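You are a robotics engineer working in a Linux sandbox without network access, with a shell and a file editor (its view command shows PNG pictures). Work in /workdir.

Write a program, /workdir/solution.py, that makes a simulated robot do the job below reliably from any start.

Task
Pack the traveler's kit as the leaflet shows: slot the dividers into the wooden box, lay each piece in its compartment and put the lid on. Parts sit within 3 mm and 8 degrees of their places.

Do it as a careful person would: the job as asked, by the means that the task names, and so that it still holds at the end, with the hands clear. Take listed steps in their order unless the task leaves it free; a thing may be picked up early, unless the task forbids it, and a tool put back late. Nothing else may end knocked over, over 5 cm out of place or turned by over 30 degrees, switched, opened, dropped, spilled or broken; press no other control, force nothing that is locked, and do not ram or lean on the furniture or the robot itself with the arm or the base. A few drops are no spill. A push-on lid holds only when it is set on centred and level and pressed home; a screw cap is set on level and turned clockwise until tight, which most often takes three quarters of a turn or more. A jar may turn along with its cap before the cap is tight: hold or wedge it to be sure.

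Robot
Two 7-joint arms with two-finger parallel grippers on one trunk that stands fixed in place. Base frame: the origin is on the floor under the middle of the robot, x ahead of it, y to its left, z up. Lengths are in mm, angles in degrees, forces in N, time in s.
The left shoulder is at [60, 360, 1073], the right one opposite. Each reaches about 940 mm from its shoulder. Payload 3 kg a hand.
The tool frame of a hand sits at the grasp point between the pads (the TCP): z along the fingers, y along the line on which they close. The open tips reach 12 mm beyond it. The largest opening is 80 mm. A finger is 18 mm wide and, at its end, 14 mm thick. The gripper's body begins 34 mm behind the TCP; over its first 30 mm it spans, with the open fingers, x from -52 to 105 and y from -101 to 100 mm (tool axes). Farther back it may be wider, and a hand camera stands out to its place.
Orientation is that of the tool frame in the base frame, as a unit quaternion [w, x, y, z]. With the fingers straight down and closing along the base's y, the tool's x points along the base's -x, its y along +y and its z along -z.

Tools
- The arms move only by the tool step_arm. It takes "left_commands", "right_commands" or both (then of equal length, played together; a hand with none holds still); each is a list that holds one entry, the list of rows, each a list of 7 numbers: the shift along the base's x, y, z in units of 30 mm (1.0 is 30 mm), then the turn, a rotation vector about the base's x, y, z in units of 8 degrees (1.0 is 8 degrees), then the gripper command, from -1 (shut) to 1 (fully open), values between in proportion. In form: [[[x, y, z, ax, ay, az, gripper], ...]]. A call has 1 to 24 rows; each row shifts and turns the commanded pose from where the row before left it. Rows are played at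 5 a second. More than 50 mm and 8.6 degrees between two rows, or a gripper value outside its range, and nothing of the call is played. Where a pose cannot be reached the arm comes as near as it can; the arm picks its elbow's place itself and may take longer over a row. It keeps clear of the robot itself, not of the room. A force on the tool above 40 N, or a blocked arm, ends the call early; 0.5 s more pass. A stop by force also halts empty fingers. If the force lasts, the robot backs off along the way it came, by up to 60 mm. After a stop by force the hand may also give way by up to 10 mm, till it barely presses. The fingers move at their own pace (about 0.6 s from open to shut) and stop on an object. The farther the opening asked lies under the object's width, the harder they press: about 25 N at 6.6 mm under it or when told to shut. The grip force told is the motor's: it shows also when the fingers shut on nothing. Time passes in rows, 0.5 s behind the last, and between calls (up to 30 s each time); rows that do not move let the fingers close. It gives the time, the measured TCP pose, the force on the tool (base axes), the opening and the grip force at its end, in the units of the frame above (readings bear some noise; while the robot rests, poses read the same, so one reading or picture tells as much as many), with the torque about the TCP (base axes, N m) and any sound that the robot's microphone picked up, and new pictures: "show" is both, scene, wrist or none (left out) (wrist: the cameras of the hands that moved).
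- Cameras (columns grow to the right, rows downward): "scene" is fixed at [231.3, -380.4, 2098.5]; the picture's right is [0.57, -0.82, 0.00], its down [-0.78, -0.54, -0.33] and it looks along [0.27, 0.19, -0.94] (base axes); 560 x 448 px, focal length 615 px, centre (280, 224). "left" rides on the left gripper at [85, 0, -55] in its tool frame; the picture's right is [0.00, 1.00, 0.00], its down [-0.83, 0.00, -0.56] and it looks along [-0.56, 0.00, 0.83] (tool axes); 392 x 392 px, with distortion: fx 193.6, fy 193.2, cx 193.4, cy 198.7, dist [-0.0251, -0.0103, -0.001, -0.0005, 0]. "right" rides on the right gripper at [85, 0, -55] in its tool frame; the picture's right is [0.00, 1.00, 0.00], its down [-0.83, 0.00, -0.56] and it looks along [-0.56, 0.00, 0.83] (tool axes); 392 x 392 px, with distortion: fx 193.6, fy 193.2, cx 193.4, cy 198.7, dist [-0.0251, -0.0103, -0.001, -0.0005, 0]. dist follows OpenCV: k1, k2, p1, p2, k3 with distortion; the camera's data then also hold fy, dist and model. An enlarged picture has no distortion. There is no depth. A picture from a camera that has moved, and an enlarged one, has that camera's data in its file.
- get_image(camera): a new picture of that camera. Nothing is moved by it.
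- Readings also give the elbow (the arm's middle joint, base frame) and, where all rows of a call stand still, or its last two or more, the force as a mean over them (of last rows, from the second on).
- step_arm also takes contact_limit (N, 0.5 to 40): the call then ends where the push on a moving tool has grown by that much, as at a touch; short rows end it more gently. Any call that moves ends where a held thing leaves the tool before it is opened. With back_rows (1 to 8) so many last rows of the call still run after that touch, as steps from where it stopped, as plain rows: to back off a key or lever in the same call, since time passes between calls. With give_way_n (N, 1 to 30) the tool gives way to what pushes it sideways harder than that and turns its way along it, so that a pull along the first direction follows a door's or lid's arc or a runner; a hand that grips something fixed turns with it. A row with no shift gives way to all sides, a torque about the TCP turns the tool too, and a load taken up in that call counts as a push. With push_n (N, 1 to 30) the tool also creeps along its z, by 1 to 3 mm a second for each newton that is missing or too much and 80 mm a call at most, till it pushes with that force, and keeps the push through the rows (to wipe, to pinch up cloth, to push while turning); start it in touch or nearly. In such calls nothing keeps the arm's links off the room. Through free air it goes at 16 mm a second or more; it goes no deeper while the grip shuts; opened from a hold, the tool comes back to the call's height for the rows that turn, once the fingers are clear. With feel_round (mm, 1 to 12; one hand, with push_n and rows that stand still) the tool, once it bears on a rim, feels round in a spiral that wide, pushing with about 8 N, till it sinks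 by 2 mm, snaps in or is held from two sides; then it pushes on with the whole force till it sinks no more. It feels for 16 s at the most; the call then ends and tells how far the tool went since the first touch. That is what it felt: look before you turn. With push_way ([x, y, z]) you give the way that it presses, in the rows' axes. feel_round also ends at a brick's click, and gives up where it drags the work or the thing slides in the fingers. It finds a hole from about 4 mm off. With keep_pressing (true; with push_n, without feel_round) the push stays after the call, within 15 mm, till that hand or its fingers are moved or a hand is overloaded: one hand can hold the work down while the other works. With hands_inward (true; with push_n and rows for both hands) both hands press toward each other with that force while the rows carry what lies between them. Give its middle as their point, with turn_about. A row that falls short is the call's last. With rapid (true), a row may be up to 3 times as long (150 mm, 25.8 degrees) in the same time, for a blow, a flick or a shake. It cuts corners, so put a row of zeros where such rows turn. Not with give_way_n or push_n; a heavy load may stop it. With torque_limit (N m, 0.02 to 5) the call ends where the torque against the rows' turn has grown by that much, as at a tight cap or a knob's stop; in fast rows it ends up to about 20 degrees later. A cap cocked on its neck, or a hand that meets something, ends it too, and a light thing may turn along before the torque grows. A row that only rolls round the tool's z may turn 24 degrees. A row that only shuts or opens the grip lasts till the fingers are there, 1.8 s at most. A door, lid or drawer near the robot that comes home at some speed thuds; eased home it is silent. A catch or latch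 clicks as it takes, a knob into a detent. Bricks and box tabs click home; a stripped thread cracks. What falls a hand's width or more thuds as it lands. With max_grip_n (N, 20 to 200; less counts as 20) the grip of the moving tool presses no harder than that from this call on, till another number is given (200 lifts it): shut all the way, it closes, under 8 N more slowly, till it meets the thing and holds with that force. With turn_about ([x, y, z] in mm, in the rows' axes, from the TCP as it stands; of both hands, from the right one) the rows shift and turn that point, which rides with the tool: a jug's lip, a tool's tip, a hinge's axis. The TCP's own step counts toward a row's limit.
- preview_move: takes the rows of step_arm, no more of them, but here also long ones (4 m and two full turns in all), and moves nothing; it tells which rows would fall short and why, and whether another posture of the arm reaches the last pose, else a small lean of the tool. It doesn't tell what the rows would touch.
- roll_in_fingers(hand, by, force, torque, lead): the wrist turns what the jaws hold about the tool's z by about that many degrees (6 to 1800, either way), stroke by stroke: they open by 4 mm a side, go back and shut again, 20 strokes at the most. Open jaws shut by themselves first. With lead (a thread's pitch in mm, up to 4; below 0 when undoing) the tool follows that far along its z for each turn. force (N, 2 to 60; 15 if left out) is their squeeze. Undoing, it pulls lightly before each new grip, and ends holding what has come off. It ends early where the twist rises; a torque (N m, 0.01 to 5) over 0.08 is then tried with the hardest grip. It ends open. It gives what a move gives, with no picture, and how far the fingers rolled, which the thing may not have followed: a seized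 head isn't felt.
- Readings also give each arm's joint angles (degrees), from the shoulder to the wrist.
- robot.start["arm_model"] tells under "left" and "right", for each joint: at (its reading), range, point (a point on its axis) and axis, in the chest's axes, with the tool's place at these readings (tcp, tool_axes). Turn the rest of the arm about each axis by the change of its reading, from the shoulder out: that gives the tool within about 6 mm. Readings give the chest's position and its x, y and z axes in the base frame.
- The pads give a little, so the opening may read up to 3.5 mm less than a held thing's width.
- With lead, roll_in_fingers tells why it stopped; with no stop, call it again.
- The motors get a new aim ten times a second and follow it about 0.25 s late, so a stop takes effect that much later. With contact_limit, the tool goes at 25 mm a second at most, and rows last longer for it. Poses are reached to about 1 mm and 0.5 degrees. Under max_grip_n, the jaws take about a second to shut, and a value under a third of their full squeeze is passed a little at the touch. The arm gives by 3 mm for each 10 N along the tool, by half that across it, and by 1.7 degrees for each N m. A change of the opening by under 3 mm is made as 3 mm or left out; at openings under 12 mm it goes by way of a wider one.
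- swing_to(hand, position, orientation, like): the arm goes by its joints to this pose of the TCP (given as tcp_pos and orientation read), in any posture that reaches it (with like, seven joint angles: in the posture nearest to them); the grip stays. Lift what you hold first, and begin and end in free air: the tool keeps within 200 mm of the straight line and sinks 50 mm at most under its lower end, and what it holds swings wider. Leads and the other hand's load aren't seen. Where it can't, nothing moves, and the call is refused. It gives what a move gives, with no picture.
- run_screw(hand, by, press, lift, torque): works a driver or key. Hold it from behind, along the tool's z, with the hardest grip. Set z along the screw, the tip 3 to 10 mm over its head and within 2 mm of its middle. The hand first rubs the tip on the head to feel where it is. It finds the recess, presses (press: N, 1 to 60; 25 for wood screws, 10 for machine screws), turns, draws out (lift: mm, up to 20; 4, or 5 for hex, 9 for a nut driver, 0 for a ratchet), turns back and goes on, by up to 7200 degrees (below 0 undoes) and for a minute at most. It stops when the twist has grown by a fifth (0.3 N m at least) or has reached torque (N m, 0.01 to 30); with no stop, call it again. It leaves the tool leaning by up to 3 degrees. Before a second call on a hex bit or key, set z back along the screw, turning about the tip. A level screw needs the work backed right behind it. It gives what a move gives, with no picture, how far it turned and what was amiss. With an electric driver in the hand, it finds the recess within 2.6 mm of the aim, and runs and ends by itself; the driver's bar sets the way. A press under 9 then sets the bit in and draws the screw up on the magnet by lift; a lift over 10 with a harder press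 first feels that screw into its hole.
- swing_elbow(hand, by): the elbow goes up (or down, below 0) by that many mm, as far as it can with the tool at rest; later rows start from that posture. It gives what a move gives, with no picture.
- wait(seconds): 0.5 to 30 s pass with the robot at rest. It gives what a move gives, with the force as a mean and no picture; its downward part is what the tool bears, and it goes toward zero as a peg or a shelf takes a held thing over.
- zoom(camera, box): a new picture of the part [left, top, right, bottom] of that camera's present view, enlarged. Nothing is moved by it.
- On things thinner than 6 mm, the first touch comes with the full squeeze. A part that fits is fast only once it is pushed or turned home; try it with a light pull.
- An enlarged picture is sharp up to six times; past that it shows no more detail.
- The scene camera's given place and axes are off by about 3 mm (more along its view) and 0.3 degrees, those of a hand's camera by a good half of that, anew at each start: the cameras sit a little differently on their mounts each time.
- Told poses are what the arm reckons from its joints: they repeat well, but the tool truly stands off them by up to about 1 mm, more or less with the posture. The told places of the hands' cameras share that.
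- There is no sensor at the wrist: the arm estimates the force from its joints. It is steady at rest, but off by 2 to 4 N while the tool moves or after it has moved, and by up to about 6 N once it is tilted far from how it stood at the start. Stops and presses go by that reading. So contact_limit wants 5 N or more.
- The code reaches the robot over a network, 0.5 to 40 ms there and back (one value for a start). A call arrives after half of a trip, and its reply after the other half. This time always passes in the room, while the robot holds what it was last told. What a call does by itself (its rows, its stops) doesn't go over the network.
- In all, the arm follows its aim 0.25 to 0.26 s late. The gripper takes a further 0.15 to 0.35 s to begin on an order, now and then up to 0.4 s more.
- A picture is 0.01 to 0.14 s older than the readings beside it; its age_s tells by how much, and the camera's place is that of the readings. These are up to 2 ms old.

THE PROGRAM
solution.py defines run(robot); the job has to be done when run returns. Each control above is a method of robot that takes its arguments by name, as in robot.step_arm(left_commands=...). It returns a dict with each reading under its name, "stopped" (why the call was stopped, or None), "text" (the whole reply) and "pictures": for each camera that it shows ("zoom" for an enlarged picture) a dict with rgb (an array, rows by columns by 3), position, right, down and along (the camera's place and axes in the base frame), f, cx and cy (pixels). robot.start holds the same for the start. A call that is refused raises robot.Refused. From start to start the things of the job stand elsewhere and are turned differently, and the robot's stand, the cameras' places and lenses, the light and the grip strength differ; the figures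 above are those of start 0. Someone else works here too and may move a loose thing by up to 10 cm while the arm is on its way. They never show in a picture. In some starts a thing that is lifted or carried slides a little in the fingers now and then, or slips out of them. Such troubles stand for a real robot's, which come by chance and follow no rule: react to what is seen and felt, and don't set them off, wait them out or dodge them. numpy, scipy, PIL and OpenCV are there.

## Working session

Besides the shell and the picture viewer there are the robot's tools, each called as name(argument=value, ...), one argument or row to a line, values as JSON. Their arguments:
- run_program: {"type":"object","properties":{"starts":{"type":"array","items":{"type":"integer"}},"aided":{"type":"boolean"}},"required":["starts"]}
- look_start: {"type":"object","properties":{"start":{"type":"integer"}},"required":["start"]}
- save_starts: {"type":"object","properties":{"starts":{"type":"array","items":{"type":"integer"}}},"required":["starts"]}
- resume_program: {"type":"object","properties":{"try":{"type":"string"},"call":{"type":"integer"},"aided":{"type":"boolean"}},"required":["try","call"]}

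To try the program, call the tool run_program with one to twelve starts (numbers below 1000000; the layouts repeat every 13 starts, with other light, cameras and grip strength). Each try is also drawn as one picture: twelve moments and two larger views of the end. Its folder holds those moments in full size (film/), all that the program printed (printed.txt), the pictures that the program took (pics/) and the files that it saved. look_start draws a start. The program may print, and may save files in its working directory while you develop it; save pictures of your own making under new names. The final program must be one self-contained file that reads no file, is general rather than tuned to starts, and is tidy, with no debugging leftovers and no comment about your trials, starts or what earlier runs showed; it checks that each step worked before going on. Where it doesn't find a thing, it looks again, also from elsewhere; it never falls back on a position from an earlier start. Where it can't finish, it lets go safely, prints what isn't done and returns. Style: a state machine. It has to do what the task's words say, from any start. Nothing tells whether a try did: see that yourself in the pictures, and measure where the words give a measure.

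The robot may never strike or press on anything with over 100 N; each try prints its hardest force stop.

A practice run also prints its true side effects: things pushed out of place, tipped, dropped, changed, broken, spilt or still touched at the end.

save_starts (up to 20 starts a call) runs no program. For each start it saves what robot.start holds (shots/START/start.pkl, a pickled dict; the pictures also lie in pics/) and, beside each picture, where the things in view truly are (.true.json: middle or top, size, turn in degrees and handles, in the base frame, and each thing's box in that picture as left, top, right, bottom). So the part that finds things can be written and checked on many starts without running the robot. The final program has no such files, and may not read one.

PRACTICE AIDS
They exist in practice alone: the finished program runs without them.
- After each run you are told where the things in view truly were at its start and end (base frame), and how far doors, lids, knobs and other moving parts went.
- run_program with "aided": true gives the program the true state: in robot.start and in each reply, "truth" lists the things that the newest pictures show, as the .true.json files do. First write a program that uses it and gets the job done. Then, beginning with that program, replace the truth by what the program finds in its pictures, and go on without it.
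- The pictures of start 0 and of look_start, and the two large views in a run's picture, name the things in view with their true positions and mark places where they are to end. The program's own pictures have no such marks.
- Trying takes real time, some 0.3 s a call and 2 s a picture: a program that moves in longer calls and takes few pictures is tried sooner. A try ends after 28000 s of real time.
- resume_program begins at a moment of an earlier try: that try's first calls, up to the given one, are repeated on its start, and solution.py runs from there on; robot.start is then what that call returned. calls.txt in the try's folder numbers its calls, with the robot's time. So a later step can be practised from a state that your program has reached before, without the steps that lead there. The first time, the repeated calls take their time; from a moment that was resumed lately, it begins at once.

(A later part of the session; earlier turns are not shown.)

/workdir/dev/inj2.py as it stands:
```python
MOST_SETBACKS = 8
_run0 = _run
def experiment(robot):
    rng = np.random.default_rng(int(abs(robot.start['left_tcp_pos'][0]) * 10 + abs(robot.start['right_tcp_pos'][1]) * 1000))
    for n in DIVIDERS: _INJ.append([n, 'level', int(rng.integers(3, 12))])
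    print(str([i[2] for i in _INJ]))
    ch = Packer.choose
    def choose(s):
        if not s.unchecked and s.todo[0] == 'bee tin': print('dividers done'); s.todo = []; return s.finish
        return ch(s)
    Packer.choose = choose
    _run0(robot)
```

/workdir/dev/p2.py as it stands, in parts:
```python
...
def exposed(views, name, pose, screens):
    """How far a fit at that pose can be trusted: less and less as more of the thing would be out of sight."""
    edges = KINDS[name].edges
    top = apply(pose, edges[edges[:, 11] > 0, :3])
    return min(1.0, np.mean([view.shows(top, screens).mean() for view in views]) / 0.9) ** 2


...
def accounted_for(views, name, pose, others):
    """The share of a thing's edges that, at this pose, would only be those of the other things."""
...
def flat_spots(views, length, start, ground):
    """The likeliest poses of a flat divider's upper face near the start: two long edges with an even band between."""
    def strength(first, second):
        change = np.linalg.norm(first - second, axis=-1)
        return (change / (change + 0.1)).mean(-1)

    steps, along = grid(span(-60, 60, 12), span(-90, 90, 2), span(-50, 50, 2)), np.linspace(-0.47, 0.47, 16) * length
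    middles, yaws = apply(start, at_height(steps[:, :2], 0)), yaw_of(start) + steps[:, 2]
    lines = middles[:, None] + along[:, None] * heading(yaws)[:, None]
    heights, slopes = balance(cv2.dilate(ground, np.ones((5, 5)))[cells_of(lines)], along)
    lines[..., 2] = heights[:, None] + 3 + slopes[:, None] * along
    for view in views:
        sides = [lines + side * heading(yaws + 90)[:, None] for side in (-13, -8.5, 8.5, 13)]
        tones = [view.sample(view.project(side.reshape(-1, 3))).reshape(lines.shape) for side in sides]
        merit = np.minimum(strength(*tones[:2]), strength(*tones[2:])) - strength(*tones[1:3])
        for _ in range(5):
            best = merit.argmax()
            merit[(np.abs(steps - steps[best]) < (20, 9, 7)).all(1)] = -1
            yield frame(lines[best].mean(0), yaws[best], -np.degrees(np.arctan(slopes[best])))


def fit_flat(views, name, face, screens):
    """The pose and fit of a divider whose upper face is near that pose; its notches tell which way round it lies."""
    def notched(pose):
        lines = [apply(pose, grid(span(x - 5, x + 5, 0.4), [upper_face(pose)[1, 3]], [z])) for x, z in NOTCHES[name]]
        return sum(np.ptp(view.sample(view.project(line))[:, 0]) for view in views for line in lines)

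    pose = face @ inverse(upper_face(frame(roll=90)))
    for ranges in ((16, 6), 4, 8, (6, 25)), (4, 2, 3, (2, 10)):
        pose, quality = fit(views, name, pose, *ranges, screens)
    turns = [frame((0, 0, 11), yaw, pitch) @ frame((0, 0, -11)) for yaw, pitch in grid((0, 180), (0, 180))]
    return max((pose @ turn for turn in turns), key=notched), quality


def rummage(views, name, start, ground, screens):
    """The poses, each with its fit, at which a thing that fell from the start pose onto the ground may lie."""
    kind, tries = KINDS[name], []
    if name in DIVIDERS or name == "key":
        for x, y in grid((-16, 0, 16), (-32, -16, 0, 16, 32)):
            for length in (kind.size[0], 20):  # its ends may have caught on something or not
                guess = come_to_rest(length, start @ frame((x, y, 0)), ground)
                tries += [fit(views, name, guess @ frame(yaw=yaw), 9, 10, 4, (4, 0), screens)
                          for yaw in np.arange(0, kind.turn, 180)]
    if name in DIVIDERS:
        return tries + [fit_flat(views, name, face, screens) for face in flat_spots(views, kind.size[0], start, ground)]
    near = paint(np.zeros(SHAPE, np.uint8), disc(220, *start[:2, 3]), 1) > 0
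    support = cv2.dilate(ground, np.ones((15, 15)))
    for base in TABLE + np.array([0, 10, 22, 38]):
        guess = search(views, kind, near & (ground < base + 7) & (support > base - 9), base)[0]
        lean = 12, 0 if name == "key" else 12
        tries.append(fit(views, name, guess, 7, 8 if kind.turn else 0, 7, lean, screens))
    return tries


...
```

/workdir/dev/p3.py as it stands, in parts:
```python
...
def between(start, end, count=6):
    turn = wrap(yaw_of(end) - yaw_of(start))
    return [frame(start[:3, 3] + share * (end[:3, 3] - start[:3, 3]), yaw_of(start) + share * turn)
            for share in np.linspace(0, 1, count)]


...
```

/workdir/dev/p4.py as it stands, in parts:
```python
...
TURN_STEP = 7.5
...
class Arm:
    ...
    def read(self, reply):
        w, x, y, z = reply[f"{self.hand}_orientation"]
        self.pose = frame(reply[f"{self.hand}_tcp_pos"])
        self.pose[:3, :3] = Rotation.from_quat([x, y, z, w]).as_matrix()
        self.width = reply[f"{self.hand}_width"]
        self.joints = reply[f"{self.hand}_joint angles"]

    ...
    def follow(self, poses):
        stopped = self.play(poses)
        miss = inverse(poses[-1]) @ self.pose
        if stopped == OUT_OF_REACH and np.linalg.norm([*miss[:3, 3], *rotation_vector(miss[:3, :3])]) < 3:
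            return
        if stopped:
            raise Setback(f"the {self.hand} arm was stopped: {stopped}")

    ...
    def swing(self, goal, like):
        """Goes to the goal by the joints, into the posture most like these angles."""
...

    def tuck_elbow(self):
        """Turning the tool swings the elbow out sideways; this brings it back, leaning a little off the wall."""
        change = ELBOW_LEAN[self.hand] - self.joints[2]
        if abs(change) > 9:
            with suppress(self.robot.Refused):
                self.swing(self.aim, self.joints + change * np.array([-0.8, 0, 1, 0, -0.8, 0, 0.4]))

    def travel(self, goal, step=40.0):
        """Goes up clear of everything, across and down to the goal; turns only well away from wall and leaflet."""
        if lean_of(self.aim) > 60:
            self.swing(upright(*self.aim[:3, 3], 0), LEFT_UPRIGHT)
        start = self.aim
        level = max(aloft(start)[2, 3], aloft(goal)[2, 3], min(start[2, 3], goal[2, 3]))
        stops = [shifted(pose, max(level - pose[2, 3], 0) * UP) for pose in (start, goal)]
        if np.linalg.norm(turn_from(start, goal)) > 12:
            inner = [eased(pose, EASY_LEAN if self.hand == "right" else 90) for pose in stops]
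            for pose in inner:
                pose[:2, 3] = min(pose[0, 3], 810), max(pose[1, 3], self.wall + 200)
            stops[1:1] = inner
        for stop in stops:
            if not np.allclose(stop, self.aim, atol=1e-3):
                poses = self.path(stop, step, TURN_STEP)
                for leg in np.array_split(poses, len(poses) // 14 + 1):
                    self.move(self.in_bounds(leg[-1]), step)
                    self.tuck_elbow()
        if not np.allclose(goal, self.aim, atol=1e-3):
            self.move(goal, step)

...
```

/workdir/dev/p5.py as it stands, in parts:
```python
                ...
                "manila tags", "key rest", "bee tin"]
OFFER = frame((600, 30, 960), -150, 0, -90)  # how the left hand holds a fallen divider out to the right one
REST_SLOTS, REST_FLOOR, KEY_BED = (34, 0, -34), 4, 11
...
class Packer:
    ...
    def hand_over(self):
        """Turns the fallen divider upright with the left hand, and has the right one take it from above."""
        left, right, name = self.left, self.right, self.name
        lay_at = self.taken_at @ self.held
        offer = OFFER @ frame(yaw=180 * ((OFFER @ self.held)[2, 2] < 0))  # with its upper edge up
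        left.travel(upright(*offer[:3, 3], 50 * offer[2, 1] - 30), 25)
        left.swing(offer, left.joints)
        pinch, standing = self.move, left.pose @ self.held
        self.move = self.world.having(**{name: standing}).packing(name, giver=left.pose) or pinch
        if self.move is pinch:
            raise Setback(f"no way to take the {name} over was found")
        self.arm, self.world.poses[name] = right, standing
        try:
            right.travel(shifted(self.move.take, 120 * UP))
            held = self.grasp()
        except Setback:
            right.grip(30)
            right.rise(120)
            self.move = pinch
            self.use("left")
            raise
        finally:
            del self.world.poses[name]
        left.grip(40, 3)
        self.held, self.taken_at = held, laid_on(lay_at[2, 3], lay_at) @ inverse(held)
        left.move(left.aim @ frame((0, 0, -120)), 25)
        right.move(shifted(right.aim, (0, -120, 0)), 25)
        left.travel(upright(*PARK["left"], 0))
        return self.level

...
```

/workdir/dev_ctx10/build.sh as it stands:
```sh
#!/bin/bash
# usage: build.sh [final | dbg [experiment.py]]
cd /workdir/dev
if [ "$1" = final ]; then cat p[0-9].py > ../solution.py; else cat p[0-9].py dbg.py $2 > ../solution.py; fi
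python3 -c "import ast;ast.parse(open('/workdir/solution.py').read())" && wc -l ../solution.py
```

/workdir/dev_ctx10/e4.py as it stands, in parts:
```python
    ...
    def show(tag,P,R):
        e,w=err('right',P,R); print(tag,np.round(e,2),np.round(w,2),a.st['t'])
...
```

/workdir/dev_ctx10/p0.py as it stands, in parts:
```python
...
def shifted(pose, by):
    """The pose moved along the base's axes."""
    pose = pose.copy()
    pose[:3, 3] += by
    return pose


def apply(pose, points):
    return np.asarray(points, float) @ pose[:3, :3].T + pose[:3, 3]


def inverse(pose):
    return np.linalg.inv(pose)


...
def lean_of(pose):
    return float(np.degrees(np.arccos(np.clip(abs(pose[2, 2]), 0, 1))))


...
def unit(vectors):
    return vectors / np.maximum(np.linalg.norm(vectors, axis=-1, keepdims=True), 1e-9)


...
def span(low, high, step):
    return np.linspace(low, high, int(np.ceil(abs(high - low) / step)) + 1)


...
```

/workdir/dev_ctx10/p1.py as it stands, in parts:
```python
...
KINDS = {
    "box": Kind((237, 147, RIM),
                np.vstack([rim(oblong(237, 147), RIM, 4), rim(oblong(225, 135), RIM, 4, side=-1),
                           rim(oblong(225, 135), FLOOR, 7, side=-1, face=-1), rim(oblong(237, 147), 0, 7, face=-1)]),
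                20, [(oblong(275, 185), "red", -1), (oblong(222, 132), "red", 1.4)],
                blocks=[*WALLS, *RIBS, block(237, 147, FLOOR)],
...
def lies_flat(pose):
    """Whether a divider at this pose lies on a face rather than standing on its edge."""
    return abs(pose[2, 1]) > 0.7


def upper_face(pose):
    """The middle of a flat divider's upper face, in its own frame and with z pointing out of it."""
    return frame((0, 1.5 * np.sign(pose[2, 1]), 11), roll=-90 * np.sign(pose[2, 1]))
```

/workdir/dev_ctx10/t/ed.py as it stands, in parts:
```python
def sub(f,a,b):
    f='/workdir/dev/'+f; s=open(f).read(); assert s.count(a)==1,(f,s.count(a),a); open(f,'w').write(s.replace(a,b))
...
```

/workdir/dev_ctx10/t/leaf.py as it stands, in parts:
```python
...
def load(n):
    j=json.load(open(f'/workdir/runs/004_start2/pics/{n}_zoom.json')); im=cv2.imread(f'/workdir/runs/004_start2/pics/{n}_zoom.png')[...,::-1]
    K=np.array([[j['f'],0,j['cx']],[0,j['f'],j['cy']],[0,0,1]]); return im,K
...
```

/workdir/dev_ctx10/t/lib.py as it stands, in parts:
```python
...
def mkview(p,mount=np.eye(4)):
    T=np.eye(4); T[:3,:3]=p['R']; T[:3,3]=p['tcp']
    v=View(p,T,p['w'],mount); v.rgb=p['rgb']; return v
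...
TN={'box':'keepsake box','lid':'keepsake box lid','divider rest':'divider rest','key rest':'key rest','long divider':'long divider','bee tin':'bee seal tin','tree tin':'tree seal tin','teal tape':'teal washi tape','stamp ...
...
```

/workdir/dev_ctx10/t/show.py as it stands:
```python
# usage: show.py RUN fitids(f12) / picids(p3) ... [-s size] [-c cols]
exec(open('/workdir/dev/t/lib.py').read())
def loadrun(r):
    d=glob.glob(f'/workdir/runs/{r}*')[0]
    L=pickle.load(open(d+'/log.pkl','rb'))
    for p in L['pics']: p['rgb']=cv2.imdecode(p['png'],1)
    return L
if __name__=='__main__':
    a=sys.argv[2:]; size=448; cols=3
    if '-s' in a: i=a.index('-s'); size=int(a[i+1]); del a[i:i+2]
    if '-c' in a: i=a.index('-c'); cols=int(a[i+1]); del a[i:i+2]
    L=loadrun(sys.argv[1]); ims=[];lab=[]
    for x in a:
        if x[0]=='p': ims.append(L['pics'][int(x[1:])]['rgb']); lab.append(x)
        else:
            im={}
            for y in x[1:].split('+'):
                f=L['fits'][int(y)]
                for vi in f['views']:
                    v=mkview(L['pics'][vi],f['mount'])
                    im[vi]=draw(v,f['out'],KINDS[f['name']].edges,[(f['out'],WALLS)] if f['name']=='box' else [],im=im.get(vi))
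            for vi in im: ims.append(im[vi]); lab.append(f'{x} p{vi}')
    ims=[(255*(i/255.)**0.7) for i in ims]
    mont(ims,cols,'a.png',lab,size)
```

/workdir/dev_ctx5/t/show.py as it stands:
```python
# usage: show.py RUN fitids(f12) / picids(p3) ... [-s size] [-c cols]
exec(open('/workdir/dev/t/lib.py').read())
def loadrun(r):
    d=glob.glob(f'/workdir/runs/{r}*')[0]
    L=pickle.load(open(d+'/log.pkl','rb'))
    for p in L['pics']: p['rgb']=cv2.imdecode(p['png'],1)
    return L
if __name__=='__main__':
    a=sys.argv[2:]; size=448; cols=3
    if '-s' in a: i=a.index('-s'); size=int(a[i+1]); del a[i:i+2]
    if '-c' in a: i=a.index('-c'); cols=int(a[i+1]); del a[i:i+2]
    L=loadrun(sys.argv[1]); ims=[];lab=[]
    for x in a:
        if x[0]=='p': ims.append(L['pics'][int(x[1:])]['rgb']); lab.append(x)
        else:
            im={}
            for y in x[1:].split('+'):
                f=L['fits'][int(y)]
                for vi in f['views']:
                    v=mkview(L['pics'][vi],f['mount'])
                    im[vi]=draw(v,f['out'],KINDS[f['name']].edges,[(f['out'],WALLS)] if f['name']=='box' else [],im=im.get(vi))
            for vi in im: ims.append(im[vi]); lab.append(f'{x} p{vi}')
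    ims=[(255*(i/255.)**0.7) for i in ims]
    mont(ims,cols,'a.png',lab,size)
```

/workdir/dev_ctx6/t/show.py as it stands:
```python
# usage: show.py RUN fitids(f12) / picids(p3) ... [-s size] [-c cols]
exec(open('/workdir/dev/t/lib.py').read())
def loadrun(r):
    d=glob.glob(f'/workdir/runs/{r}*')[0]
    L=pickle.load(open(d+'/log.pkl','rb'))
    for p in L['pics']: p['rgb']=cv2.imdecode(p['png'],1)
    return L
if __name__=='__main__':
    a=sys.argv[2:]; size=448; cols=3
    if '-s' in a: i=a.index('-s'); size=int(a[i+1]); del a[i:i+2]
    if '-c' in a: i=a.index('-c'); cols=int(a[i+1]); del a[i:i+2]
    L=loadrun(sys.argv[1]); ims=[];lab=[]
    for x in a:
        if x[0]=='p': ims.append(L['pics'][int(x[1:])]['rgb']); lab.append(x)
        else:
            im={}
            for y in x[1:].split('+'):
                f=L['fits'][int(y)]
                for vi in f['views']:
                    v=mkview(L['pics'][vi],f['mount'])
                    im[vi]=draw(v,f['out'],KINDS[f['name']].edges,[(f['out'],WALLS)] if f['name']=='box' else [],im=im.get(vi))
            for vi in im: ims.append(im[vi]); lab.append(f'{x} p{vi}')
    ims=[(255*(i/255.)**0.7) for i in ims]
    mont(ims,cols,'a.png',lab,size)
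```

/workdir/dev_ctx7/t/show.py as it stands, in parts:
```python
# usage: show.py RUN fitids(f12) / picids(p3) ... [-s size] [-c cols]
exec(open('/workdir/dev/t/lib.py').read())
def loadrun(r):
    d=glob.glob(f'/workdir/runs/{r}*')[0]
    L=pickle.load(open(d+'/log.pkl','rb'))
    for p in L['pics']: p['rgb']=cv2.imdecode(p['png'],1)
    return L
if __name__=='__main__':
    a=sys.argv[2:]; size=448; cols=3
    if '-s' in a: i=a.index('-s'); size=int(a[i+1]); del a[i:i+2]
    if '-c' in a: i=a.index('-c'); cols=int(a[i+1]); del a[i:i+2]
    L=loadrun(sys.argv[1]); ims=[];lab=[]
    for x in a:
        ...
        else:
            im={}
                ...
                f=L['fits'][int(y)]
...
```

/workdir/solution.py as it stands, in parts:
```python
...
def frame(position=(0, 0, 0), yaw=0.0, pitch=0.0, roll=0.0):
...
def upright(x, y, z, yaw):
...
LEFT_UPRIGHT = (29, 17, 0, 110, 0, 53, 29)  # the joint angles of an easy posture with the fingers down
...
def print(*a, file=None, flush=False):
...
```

```bash
cd /workdir; grep -h "rummage\|STATE hand_over" runs/044_start13[1-5]/log.txt | cut -c1-170 | sed 's/moved.*err/err/; s/ divider//; s/  */ /g' | awk 'NR<=8 || (NR>22 && NR<32) || (NR>40 && NR<50) || NR>66' | head -60; for s in 131 133; do grep -B2 REFUSED runs/044_start$s/log.txt | head -3 | cut -c1-170; done; awk '$1>170 && $1<235' runs/044_start131/log.txt | cut -c1-170 | sed 's/ F \[[^]]*\]//' | sed -n 1,45p
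```

```text
 150.7 rummage31 long v[15, 16] q0.62 [672.7 103.4 750.7] -75.8/0.0 err [-0.3 -0.6 -1.3] 0.2 tilt 0
 150.7 rummage32 long v[15, 16] q0.25 [666.6 142.4 760.9] 106.3/78.2 err [-16.8 35.4 -4.4] -177.7 tilt 0
 304.8 rummage58 first short v[34, 35] q0.42 [636.9 112. 736.7] 100.3/1.0 err [-13.1 -2.8 -5.3] 179.3 tilt 90
 304.8 rummage59 first short v[34, 35] q0.86 [639.3 112.9 753. ] 100.4/88.3 err [ 0.1 -0.1 -0.3] 179.4 tilt 90
 336.2 STATE hand_over first short
 392.6 rummage73 first short v[41, 42] q0.42 [636.9 112.2 736.2] 100.7/0.7 err [-13.1 -2.7 -5.8] 179.7 tilt 90
 392.6 rummage74 first short v[41, 42] q0.84 [639. 113.1 753.4] 100.6/87.7 err [-0.2 0.1 -0. ] 179.6 tilt 90
 426.4 STATE hand_over first short
 868.1 STATE hand_over first short
 159.0 rummage33 long v[17, 18] q0.42 [639.8 -19.4 736.2] -88.2/4.3 err [ 7.8 4.8 -11.8] -0.2 tilt 136
 159.0 rummage34 long v[17, 18] q0.48 [662.4 -18.5 753. ] 91.9/83.0 err [19.5 6.2 -7.4] 179.9 tilt 136
 206.3 rummage48 long v[24, 25] q0.44 [640.3 -36.4 737.6] -88.5/6.7 err [ 8.3 -12.7 -10.5] -0.5 tilt 136
 206.3 rummage49 long v[24, 25] q0.49 [662.2 -18.6 753.6] 91.9/82.0 err [19.3 6.1 -6.9] 179.9 tilt 136
 253.3 rummage63 long v[31, 32] q0.56 [ 6.231e+02 -3.000e-01 7.477e+02] -88.0/1.2 err [-8.9 24.5 -0.3] 0.0 tilt 136
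 253.3 rummage64 long v[31, 32] q0.47 [662.9 -33. 750.6] 92.0/86.9 err [19.9 -8.3 -8.9] -180.0 tilt 136
 270.2 rummage65 first short v[33, 34] q0.46 [637. 30.6 741.2] 91.7/3.6 err [ 15. -19.1 -2.8] -179.3 tilt 8
 270.2 rummage66 first short v[33, 34] q0.07 [530.9 36.7 745.8] 42.7/84.7 err [-50.6 -19.3 -10.2] 131.7 tilt 0
 443.8 rummage115 first short v[58, 59] q0.06 [596.8 59.8 735.8] 91.2/79.9 err [-14.3 11. -17.3] -179.8 tilt 8
 482.2 rummage127 long v[64, 65] q0.46 [640.3 -35.9 737.2] -88.4/6.7 err [ 8.3 -12.2 -10.9] -0.4 tilt 136
 482.2 rummage128 long v[64, 65] q0.50 [662.2 -18.3 752.6] 91.9/82.9 err [19.3 6.5 -7.8] 179.9 tilt 136
 528.6 rummage142 long v[71, 72] q0.45 [640.4 -36.3 737.9] -88.4/6.5 err [ 8.4 -12.5 -10.1] -0.4 tilt 136
 528.6 rummage143 long v[71, 72] q0.49 [662.3 -19.2 754.1] 91.9/81.7 err [19.4 5.6 -6.5] 179.9 tilt 136
 574.9 rummage157 long v[78, 79] q0.54 [623.3 -3.5 748.8] -88.0/1.3 err [-8.7 21.3 0.8] 0.0 tilt 136
 574.9 rummage158 long v[78, 79] q0.55 [640.8 -33.8 750.3] -88.0/87.4 err [19.8 -8.5 -8.2] -0.0 tilt 136
 591.3 rummage159 first short v[80, 81] q0.81 [622.2 28. 750.1] 91.9/4.7 err [ 0.3 -21.9 6. ] -179.1 tilt 8
 591.3 rummage160 first short v[80, 81] q0.44 [596.1 67.8 737.2] 92.0/84.7 err [-14.9 19.1 -16.8] -179.0 tilt 8
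 616.9 STATE hand_over long
 668.2 rummage136 long v[63, 64] q0.43 [711.5 -55.7 749.8] -78.4/10.7 err [ 12. 7.3 -12.4] -0.4 tilt 88
 668.2 rummage137 long v[63, 64] q0.95 [689.5 -67. 773.2] -77.8/86.9 err [0.2 0.2 0.8] 0.2 tilt 88
 705.2 STATE hand_over long
 759.1 rummage153 long v[71, 72] q0.43 [708.2 -37.4 752.5] -78.9/10.4 err [ 8.5 25.7 -9.7] -0.9 tilt 88
 759.1 rummage154 long v[71, 72] q0.95 [689.5 -66.8 772.7] -78.4/86.5 err [0.3 0.2 0.4] -0.4 tilt 88
 795.0 STATE hand_over long
 101.3 rummage28 long v[12, 13] q0.74 [682.2 69.8 745.2] -89.2/1.4 err [-0.8 1.1 1.2] -1.2 tilt 0
 101.3 rummage29 long v[12, 13] q0.28 [717.2 72.5 741.3] 88.4/77.5 err [ 23.5 3.7 -16.1] 176.4 tilt 0
 216.0 rummage52 first short v[28, 29] q0.43 [676.2 -31.7 735.1] 74.7/5.2 err [ 8.9 -5.7 -1.9] 179.7 tilt 88
 216.0 rummage53 first short v[28, 29] q0.95 [677.8 -30.9 748.2] -105.2/88.6 err [ 0.2 -1. -0.1] -0.2 tilt 88
 248.1 STATE hand_over first short
 377.4 rummage78 second short v[46, 47] q0.41 [643.9 -27.9 744.9] 59.8/5.4 err [ 8.6 -12.9 6.9] 179.8 tilt 86
 377.4 rummage79 second short v[46, 47] q0.96 [644.8 -21.9 748.1] -120.3/89.1 err [ 0.3 -0.3 -0.7] -0.3 tilt 86
 409.2 STATE hand_over second short
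 102.8 rummage29 long v[12, 13] q0.58 [684.4 -9.1 773.7] -83.8/17.3 err [ 1.1 -0.8 -0.8] 0.2 tilt 15
 102.8 rummage30 long v[12, 13] q0.33 [693.7 19.4 787.3] 100.8/75.1 err [ 0.3 22.1 -0.6] -175.2 tilt 15
 238.5 rummage57 first short v[31, 32] q0.81 [636.2 49.6 751.1] 89.4/9.1 err [ 1.2 -0.2 -0. ] 179.4 tilt 9
 238.5 rummage58 first short v[31, 32] q0.33 [663.3 114.8 777.7] -93.0/79.2 err [-2.5 8.4 20.7] -15.0 tilt 0
 391.2 rummage84 second short v[49, 50] q0.74 [676.5 26.2 746.8] 76.7/4.8 err [ 1.3 0.3 -0.2] 179.7 tilt 7
 391.2 rummage85 second short v[49, 50] q0.18 [700. -13.3 786.5] 103.2/83.7 err [ 35.6 -35.4 29.7] -153.8 tilt 7
 343.9 #229 step_ l n8 [600.4, 30.2, 961.1] yaw 20.2 lean 0.2 w 21.4 F [-2.0, 1.6, 2.3] q [42, 22, -12, 107, 5, 52, 48, 244]   
 345.8 #230 swing l n0 [600.5, 30.5, 959.3] yaw 20.2 lean 0.0 w 21.4 F [-3.6, -0.1, 0.3] q [33, 21, -1, 107, 1, 52, 51, 258]   
 345.8 REFUSED swing_to it found no way there; nothing moved
 176.7 #115 step_ l n8 [600.1, 30.6, 960.0] yaw 19.8 lean 0.1 w 21.1 F [0.3, 1.7, 0.6] q [43, 22, -12, 107, 6, 52, 48, 243]   
 177.8 #116 swing l n0 [600.0, 30.3, 959.9] yaw 19.7 lean 0.2 w 21.1 F [-0.7, 0.7, 0.9] q [30, 21, 1, 107, -1, 52, 52, 262]   
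 177.8 REFUSED swing_to it found no way there; nothing moved
 175.2 #105 step_ r n8 [738.0, -129.9, 910.0] yaw 19.0 lean 0.2 w 79.9 q [26, 40, -9, 85, 7, 56, -4, -256]   
 176.2   fit34 box v[18] q0.89 [ 737.5 -131.   740.3] -51.9/0.0 moved [ 0.2 -0.7  0.3] 0.1 err [-0.5 -1.   0.3] 0.1 tilt 0
 178.9 #108 step_ r n10 [767.0, -107.2, 910.2] yaw 77.1 lean 0.2 w 23.8 q [18, 47, 2, 72, -2, 61, -56, -267]   
 179.8 #109 swing r n0 [766.9, -107.1, 910.4] yaw 76.9 lean 0.1 w 23.8 q [24, 47, -7, 72, 5, 61, -60, -251]   
 182.1 #110 step_ r n9 [793.2, -87.2, 910.0] yaw 128.0 lean 0.1 w 23.8 q [19, 56, 3, 56, -3, 68, -107, -257]   
 183.1 #111 swing r n0 [793.0, -87.3, 910.0] yaw 128.0 lean 0.1 w 23.8 q [25, 56, -8, 56, 8, 68, -110, -241]   
 184.2 #112 step_ r n3 [793.4, -88.1, 828.3] yaw 128.0 lean 0.1 w 23.8 q [24, 62, -7, 56, 7, 62, -110, -238]   
 185.2   fit35 box v[19] q0.88 [ 738.3 -130.6  740. ] -52.0/0.0 moved [ 0.2  0.8 -0. ] -0.0 err [ 0.3 -0.6 -0. ] 0.0 tilt 0
 188.8 #115 step_ r n15 [793.2, -87.3, 781.2] yaw 128.0 lean 0.1 w 23.8 q [24, 68, -6, 54, 7, 59, -110, -238] {'contact_limit': 8}  
 190.0 #116 step_ r n1 [793.2, -87.3, 781.1] yaw 128.0 lean 0.1 w 5.8 q [24, 68, -6, 54, 7, 59, -110, -238]   
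 190.7 #117 step_ r n1 [793.2, -87.3, 781.1] yaw 128.0 lean 0.1 w 5.8 q [24, 68, -6, 54, 7, 59, -110, -238]   
 191.8 #118 step_ r n1 [793.6, -87.0, 781.2] yaw 128.0 lean 0.1 w 23.8 q [24, 68, -6, 53, 7, 59, -110, -238]   
 193.5 #119 step_ r n5 [793.5, -86.9, 909.7] yaw 128.0 lean 0.1 w 23.8 q [25, 56, -8, 56, 8, 69, -110, -241]   
 196.0 #120 step_ r n10 [763.7, -110.1, 910.4] yaw 69.6 lean 0.2 w 23.8 q [31, 47, -17, 73, 14, 62, -57, -232]   
 198.3 #121 step_ r n9 [737.9, -131.1, 910.3] yaw 18.8 lean 0.3 w 23.8 q [39, 43, -27, 84, 21, 58, -12, -219]   
 199.6 #122 swing r n0 [738.0, -130.3, 910.5] yaw 18.5 lean 0.3 w 23.8 q [25, 40, -8, 85, 6, 56, -3, -258]   
 200.6   fit36 box v[20] q0.90 [ 737.6 -130.5  740.5] -52.0/0.0 moved [-0.1 -0.3  0.5] 0.0 err [-0.4 -0.5  0.5] 0.0 tilt 0
 200.6 STATE choose long divider
 202.8 #125 step_ r n8 [673.8, 104.1, 909.5] yaw 37.0 lean 0.2 w 23.8 q [38, 51, -1, 64, 1, 65, 0, -178]   
 203.8   sign long divider 0.093
 203.8   ident37 long divider v[21] q0.94 [672.8 103.3 750.7] -75.9/0.0 moved [-0.2 -0.4 -0. ] -0.0 err [-0.2 -0.7 -1.3] 0.1 tilt 0
 203.8 STATE plan_packing long divider
 203.8 STATE fetch long divider
 206.8 #128 step_ r n12 [679.1, 77.9, 909.8] yaw 104.3 lean 0.1 w 39.8 q [28, 49, 10, 69, -9, 63, -65, -208]   
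 208.1 #129 swing r n0 [679.2, 77.7, 909.6] yaw 104.2 lean 0.1 w 39.8 q [42, 49, -11, 69, 9, 63, -73, -175]   
 209.2 #130 step_ r n3 [679.1, 78.4, 827.6] yaw 104.2 lean 0.3 w 39.8 q [41, 56, -9, 69, 9, 56, -73, -167]   
 210.2   fit38 long divider v[22] q0.94 [672.3 103.2 750.7] -75.8/0.0 moved [ 0.  -0.5 -0. ] 0.1 err [-0.7 -0.8 -1.3] 0.2 tilt 0
 211.4 #133 step_ r n3 [679.0, 77.9, 791.9] yaw 104.2 lean 0.3 w 15.6 q [41, 60, -8, 68, 9, 53, -73, -164]   
 213.1 #134 step_ r n6 [679.1, 78.8, 773.9] yaw 104.2 lean 0.3 w 15.6 q [41, 62, -8, 67, 9, 52, -73, -162] {'contact_limit': 10}  
 214.2 #135 step_ r n1 [678.6, 78.3, 773.8] yaw 104.2 lean 0.3 w 2.7 q [41, 62, -8, 67, 9, 52, -73, -162]   
 215.5 #136 step_ r n4 [678.7, 78.2, 788.8] yaw 104.2 lean 0.3 w 2.7 q [41, 60, -8, 68, 8, 53, -73, -164]   
 215.5 STATE level long divider
 216.7 #137 step_ r n3 [678.2, 78.3, 830.3] yaw 104.2 lean 0.2 w 2.7 q [42, 56, -10, 69, 10, 56, -73, -165]   
 218.6 #138 step_ r n7 [687.9, -57.4, 830.8] yaw 116.0 lean 0.2 w 2.7 q [33, 44, -9, 91, 9, 46, -95, -218]   
 220.5 #139 step_ r n7 [697.9, -194.5, 831.0] yaw 127.8 lean 0.3 w 2.7 q [22, 38, -8, 102, 8, 41, -118, -274]   
 223.4 #140 step_ r n13 [698.3, -193.8, 801.7] yaw 127.8 lean 0.3 w 2.7 q [22, 41, -8, 101, 8, 38, -118, -271] {'contact_limit': 12} stopped in row 12 (
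 224.7 #141 step_ r n4 [698.5, -193.7, 801.7] yaw 127.8 lean 0.3 w 2.7 q [21, 41, -7, 101, 8, 38, -118, -271] {'contact_limit': 12} stopped in row 4 (r
 224.7 STATE slot long divider
 225.6 #142 step_ r n2 [698.0, -194.0, 827.9] yaw 127.8 lean 0.3 w 2.7 q [22, 38, -8, 102, 7, 41, -117, -275]   
 226.3 #143 step_ r n1 [698.0, -193.5, 829.0] yaw 127.8 lean 0.3 w 2.7 q [22, 38, -8, 102, 7, 41, -117, -275]   
 227.7 #144 step_ r n4 [738.9, -133.8, 828.9] yaw 108.2 lean 0.4 w 2.7 q [26, 47, -10, 86, 10, 48, -95, -246]   
 228.7   held39 long divider v[23] q1.00 [ 730.5 -108.8  807.1] -71.8/0.4 moved [-0.5 -0.  -0.1] -0.0 err [-0.5  0.2  0.1] 0.2 tilt 0
 228.7      slip xyz [-0.4  0.1  0.2] pitch -0.2
 228.7   held40 long divider v[24] q0.00 [ 730.4 -108.4  807.2] -71.8/0.2 moved [-0.4 -0.  -0. ] -0.0 err [-0.6  0.5  0.2] 0.2 tilt 0
 228.7      slip xyz [-0.4  0.1  0. ] pitch -0.0
```

```bash
cd /workdir; cat > dev/xs.py <<'EOF'

def run(robot):
    def quat(p): x, y, z, w = Rotation.from_matrix(p[:3, :3]).as_quat(); return [w, x, y, z]
    def sw(T, like):
        try:
            r = robot.swing_to(hand='left', position=T[:3, 3].tolist(), orientation=quat(T), like=list(map(float, like)))
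            return np.round(r['left_joint angles']).astype(int).tolist(), r['left_width'], r['stopped']
        except robot.Refused as e: return 'X'
    for home in ((600, 60, 980, 0), (600, 60, 1050, 0), (600, 60, 1050, 40), (600, 130, 1080, 20)):
      out = []
      for way in (-150, -143):
            a = sw(upright(*home), LEFT_UPRIGHT)
            T = frame((600, 30, 960), way, 0, -90) @ frame(yaw=180)
            out += [sw(T, a[0]) if a != 'X' else 'noback']
      print(home, *out)
EOF
cat dev/p[0-5].py dev/xs.py > solution.py; python3 dev/t/show.py 044_start132 f34 p19 -s 448 -c 3; grep "STATE\|SETB" runs/044_start132/log.txt | sed -n 18,40p | tr '\n' ';' | sed 's/  */ /g; s/STATE//g; s/ divider//g'
```

```text
 180.0  plan_clearing long; 180.0 SETBACK no way to the long was found; 180.0  recover long; 181.6  survey long; 222.2  choose long; 227.1  plan_packing long; 227.1  plan_clearing long; 227.1 SETBACK no way to the long was found; 227.1  recover long; 228.6  survey long; 282.3  choose long; 290.7  plan_packing long; 290.7  plan_clearing long; 290.7 SETBACK no way to the long was found; 290.7  recover long; 292.3  survey long; 345.6  choose long; 354.0  plan_packing long; 354.0  plan_clearing long; 354.0 SETBACK no way to the long was found; 354.0  recover long; 355.6  survey long; 396.2  choose long;
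```

resume_program(
  try="044_start131",
  call=230,
)

```text
start 131: the program ran to its end; ended at 354 s after 16 calls; force stops 0; side effects: kb cross1 is still touched; picture: runs/045_start131/film.png
truly, at the start (base frame, mm): keepsake box middle [795.0, -131.0, 760.0], turned -92.0 degrees; long divider middle [671.0, 136.0, 755.0], turned -79.0 degrees; short divider middle [605.0, 123.0, 755.0], turned -79.0 degrees; short divider middle [638.0, 130.0, 755.0], turned -79.0 degrees; bee seal tin middle [896.0, -335.0, 748.0], turned 111.0 degrees; tree seal tin middle [833.0, -459.0, 748.0], turned 161.0 degrees; teal washi tape middle [913.0, -122.0, 747.0], turned 162.0 degrees; postage stamp box middle [613.0, -37.0, 748.0], turned -133.0 degrees; pink ticket bundle middle [627.0, -424.0, 748.0], turned 36.0 degrees; manila tag bundle middle [781.0, -364.0, 747.0], turned -44.0 degrees; red washi tape middle [600.0, -257.0, 747.0], turned -128.0 degrees; little brass key middle [671.0, -240.0, 753.0], turned -73.0 degrees; keepsake box lid middle [824.0, 148.0, 756.0], turned -105.0 degrees; key rest middle [670.0, -239.0, 745.0], turned -73.0 degrees; divider rest middle [638.0, 130.0, 746.0], turned -79.0 degrees; teal box inner wall middle [735.0, 327.0, 741.0], turned to -0.0 degrees (shut 90.0, open 0.0)
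truly, at the end (base frame, mm): keepsake box middle [738.0, -130.0, 760.0], turned -52.0 degrees; long divider middle [739.0, -131.0, 756.0], turned -52.0 degrees; short divider middle [605.0, 123.0, 755.0], turned -79.0 degrees; short divider middle [546.0, 110.0, 1074.0], turned 20.0 degrees; bee seal tin middle [896.0, -335.0, 748.0], turned 111.0 degrees; tree seal tin middle [833.0, -459.0, 748.0], turned 161.0 degrees; teal washi tape middle [913.0, -122.0, 747.0], turned 162.0 degrees; postage stamp box middle [613.0, -37.0, 748.0], turned -133.0 degrees; pink ticket bundle middle [627.0, -424.0, 748.0], turned 36.0 degrees; manila tag bundle middle [781.0, -364.0, 747.0], turned -44.0 degrees; red washi tape middle [600.0, -257.0, 747.0], turned -128.0 degrees; little brass key middle [671.0, -240.0, 753.0], turned -73.0 degrees; keepsake box lid middle [824.0, 148.0, 756.0], turned -105.0 degrees; divider rest middle [638.0, 130.0, 746.0], turned -79.0 degrees; key rest middle [670.0, -239.0, 745.0], turned -73.0 degrees; teal box inner wall middle [735.0, 327.0, 741.0], turned to -0.0 degrees (shut 90.0, open 0.0)
truly, parts that move: teal box inner wall turns from 90 (shut) to 0 (open) degrees: -0 at the start, -0 to -0 on the way, -0 at the end; teal box left front ear turns from 90 (shut) to 0 (open) degrees: -0 at the start, -0 to -0 on the way, -0 at the end; teal box left side turns from 90 (shut) to 0 (open) degrees: 0 at the start, 0 to 0 on the way, 0 at the end; teal box wall top turns from 90 (shut) to 0 (open) degrees: -0 at the start, -0 to -0 on the way, -0 at the end
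(600, 60, 980, 0) X X
(600, 60, 1050, 0) X X
(600, 60, 1050, 40) X X
(600, 130, 1080, 20) X X
```

View /workdir/view/a.png

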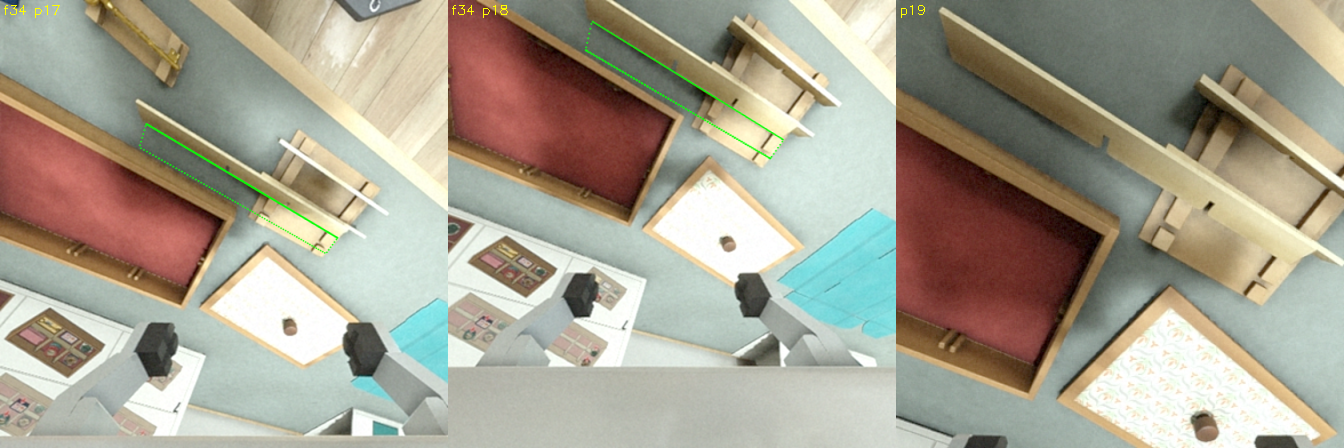

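```bash
cd /workdir; cat dev/t/rum.py | head -40; cat dev/t/lib.py | head -30; cat dev/t/ed.py
```

```text
exec(open('/workdir/dev/t/refit.py').read().split("\nif __name__")[0])
for r in sys.argv[1:]:
    L=loadrun(r); n=0
    for i,f in enumerate(L['fits']):
        if f['kind']!='rummage': continue
        n+=1
        if n>4: break
        vs=[mkview(L['pics'][v],f['mount']) for v in f['views']]; t0=time.time()
        o,q=rummage(vs,f['name'],f['init'],*f['a'])
        print(r,i,f['name'],'q %.2f->%.2f'%(f['q'],q),np.round(terr(L,f,o),1),'lean %.1f'%lean_of(o),'%.1fs'%(time.time()-t0))
import sys,pickle,glob,time; sys.path.insert(0,'/workdir/dev')
exec(''.join(open(f).read() for f in sorted(glob.glob('/workdir/dev/p[0-9].py'))))
_wi=World.__init__
def _wi2(s,poses,borders): _wi(s,poses,borders); s.borders=borders
World.__init__=_wi2
from layouts import truth
from mont import mont
def mkview(p,mount=np.eye(4)):
    T=np.eye(4); T[:3,:3]=p['R']; T[:3,3]=p['tcp']
    v=View(p,T,p['w'],mount); v.rgb=p['rgb']; return v
def draw(v,pose,edges,screens=(),sc=2,im=None,col=(0,255,0)):
    if im is None: im=cv2.resize(v.rgb,None,fx=sc,fy=sc,interpolation=cv2.INTER_CUBIC)
    P=apply(pose,edges[:,:3]); k=facing(edges,apply(inverse(pose),v.camera()[:3,3]))
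    k&=v.shows(P,screens)
    for u in v.project(P[k]): cv2.circle(im,tuple(np.rint(((u+.5)*sc-.5)*16).astype(int).tolist()),16,col,-1,cv2.LINE_AA,4)
    return im

TN={'box':'keepsake box','lid':'keepsake box lid','divider rest':'divider rest','key rest':'key rest','long divider':'long divider','bee tin':'bee seal tin','tree tin':'tree seal tin','teal tape':'teal washi tape','stamp box':'postage stamp box','pink tickets':'pink ticket bundle','manila tags':'manila tag bundle','red tape':'red washi tape','key':'little brass key'}
def alltruth(s):
    T={}
    for k in (s%13,s%13+13):
        if k<20: T.update(truth(k))
    o=glob.glob(f'/workdir/runs/008_start{s%13}/out.pkl')
    if o:
        for p in pickle.load(open(o[0],'rb'))['survey']:
            for t in p['truth']:
                if 'short' not in t['name'] and 'size' in t: T.setdefault(t['name'],t)
    return T
def tpose(t): return frame([*t['centre'][:2],t['foot_top_z'][0]],t['yaw'])
def sub(f,a,b):
    f='/workdir/dev/'+f; s=open(f).read(); assert s.count(a)==1,(f,s.count(a),a); open(f,'w').write(s.replace(a,b))
def cut(f,a,b,new):
    f='/workdir/dev/'+f; s=open(f).read(); i=s.index(a); j=s.index(b,i) if b else len(s); open(f,'w').write(s[:i]+new+s[j:])
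```

```bash
cd /workdir; cat > /tmp/e2.py <<'EOF'
exec(open('/workdir/dev/t/ed.py').read())
sub('p1.py','''    """Whether a divider at this pose lies on a face rather than standing on its edge."""
    return abs(pose[2, 1]) > 0.7''','''    """Whether a divider at this pose lies or leans on a face rather than standing on its edge."""
    return abs(pose[2, 1]) > 0.5''')
sub('p2.py','''    """The likeliest poses of a flat divider's upper face near the start: two long edges with an even band between."""''',
 '''    """The likeliest poses of a flat divider near the start: two long edges with an even band between."""''')
sub('p2.py','''            yield frame(lines[best].mean(0), yaws[best], -np.degrees(np.arctan(slopes[best])))
''','''            face = frame(lines[best].mean(0), yaws[best], -np.degrees(np.arctan(slopes[best])))
            yield face @ inverse(upper_face(frame(roll=90)))
''')
sub('p2.py','''def fit_flat(views, name, face, screens):
    """The pose and fit of a divider whose upper face is near that pose; its notches tell which way round it lies."""''',
'''def fit_flat(views, name, pose, screens):
    """Like fit for a flat divider and a rough guess; its notches tell which way round it lies."""''')
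sub('p2.py','''    pose = face @ inverse(upper_face(frame(roll=90)))
''','')
sub('p2.py','''        return tries + [fit_flat(views, name, face, screens) for face in flat_spots(views, kind.size[0], start, ground)]
''','''        leaning = [pose @ frame((0, 0, 22), roll=roll) @ frame((0, 0, -22))
                   for pose, _ in sorted(tries, key=lambda found: -found[1])[:5] for roll in (-50, 50)]
        guesses = [*flat_spots(views, kind.size[0], start, ground), *leaning]
        return tries + [fit_flat(views, name, guess, screens) for guess in guesses]
''')
sub('p4.py','''    def tuck_elbow(self):''','''    def roll(self, by):
        self.follow([self.aim @ frame(yaw=yaw) for yaw in span(0, by, TURN_STEP)[1:]])

    def tuck_elbow(self):''')
sub('p4.py','''        if lean_of(self.aim) > 60:
''','''        if lean_of(self.aim) > 60:
            if self.aim[2, 1] > 0:
                self.roll(180)
''')
sub('p5.py','''        offer = OFFER @ frame(yaw=180 * ((OFFER @ self.held)[2, 2] < 0))  # with its upper edge up
        left.travel(upright(*offer[:3, 3], 50 * offer[2, 1] - 30), 25)
        left.swing(offer, left.joints)
''','''        left.travel(upright(*OFFER[:3, 3], -60), 25)
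        left.swing(OFFER, left.joints)
        if (left.pose @ self.held)[2, 2] < 0:
            left.roll(-180)
''')
sub('p5.py','OFFER = frame((600, 30, 960)','OFFER = frame((600, 30, 1010)')
EOF
python3 /tmp/e2.py; cat > dev/t/rum.py <<'EOF'
exec(open('/workdir/dev/t/show.py').read().split("\nif __name__")[0])
import multiprocessing as mp
TN.update({'first short divider':'short divider','second short divider':'short divider'})
def job(a):
    r,i=a; L=loadrun(r); f=L['rum'][i]; name=f['name']
    vs=[mkview(L['pics'][v],f['mount']) for v in f['views']]; t0=time.time()
    others={n:p for n,p in f['poses'].items() if n!=name}
    tries=rummage(vs,name,f['start'],f['ground'].astype(np.float32),f['screens'])
    tries=[(p,(q-accounted_for(vs,name,p,others))*exposed(vs,name,p,f['screens'])) for p,q in tries]
    T=[t for t in L['pics'][f['views'][-1]]['truth'] if t['name']==TN[name] and 'size' in t]
    def err(p):
        c=apply(p,(0,0,KINDS[name].size[2]/2)); t=min(T,key=lambda t:np.linalg.norm(c-t['centre'])); return c-t['centre'],t
    if not T: return f'{r} {i} no truth'
    p,q=max(tries,key=lambda t:t[1]); e,t=err(p)
    wrong=max([q for p,q in tries if np.linalg.norm(err(p)[0])>8],default=0)
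    return f"{r[:3]}/{r[-3:]} {i} {name[:5]} q{q:.2f} wrong {wrong:.2f} err {e.round(1)} tilt {np.degrees(np.arccos(p[2,2])):.0f}/{t['tilt']} {time.time()-t0:.0f}s"
if __name__=='__main__':
    J=[]
    for pat in sys.argv[1:]:
      for d in sorted(glob.glob('/workdir/runs/'+pat+'*')):
        r=d.split('/')[-1]; L=pickle.load(open(d+'/log.pkl','rb')); seen=[]
        for i,f in enumerate(L.get('rum',[])):
            T=sorted(tuple(t['centre']) for t in L['pics'][f['views'][-1]]['truth'] or [] if t['name']==TN[f['name']] and 'size' in t)
            key=(f['name'],np.array(T).mean(0) if T else np.zeros(3))
            if any(k[0]==key[0] and np.linalg.norm(k[1]-key[1])<4 for k in seen): continue
            seen.append(key); J.append((r,i))
    with mp.Pool(2) as P:
        for s in P.imap(job,J): print(s,flush=True)
EOF
OMP_NUM_THREADS=1 python3 dev/t/rum.py 044_ 042_start130 042_start131 042_start132
```

```text
044/131 0 long  q0.62 wrong 0.61 err [-0.3 -0.6 -1.3] tilt 0/0 15s
044/131 1 first q0.86 wrong 0.45 err [ 0.1 -0.1 -0.3] tilt 92/90 10s
044/132 0 long  q0.61 wrong 0.48 err [-0.4  1.  -1.2] tilt 134/136 14s
044/132 3 first q0.46 wrong 0.46 err [ 15.  -19.1  -2.8] tilt 4/8 10s
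044/133 0 long  q0.89 wrong 0.52 err [0.1 0.5 1. ] tilt 89/88 14s
044/133 3 long  q0.94 wrong 0.67 err [ 0.3 -0.1  0.5] tilt 87/88 14s
044/133 6 long  q0.95 wrong 0.64 err [0.2 0.2 0.8] tilt 87/88 14s
044/134 0 long  q0.74 wrong 0.53 err [-0.8  1.1  1.2] tilt 1/0 14s
044/134 1 first q0.96 wrong 0.56 err [ 0.2 -1.   0.2] tilt 94/88 9s
044/134 2 secon q0.97 wrong 0.59 err [ 0.3 -0.3 -0.7] tilt 89/86 9s
044/135 0 long  q0.58 wrong 0.56 err [ 1.1 -0.8 -0.8] tilt 17/15 13s
044/135 1 first q0.81 wrong 0.66 err [ 1.2 -0.2 -0. ] tilt 9/9 9s
044/135 2 secon q0.74 wrong 0.60 err [ 1.3  0.3 -0.2] tilt 5/7 9s
042/130 0 long  q0.86 wrong 0.77 err [-0.3  0.4 -0.6] tilt 4/4 13s
042/131 0 long  q0.71 wrong 0.47 err [-2.1  0.6  2.2] tilt 102/101 15s
042/132 0 first q0.90 wrong 0.45 err [ 0.   0.2 -0.3] tilt 89/92 9s
042/132 1 first q0.90 wrong 0.51 err [ 0.3 -0.   0.1] tilt 89/91 9s
```

```bash
cd /workdir; cat > /tmp/e3.py <<'EOF'
exec(open('/workdir/dev/t/ed.py').read())
sub('p5.py','''        lay_at = self.taken_at @ self.held
        left.travel(''','''        lay_at = self.taken_at @ self.held
        if lean_of(face := lay_at @ upper_face(lay_at)) > 28:  # drawn off what it leans on, it falls flat
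            self.taken_at = shifted(self.taken_at, 14 * unit(face[:3, 2] * (1, 1, 0)))
            return self.put_back
        left.travel(''')
EOF
python3 /tmp/e3.py; dev/build.sh dbg inj2.py
```

```text
2347 ../solution.py
```

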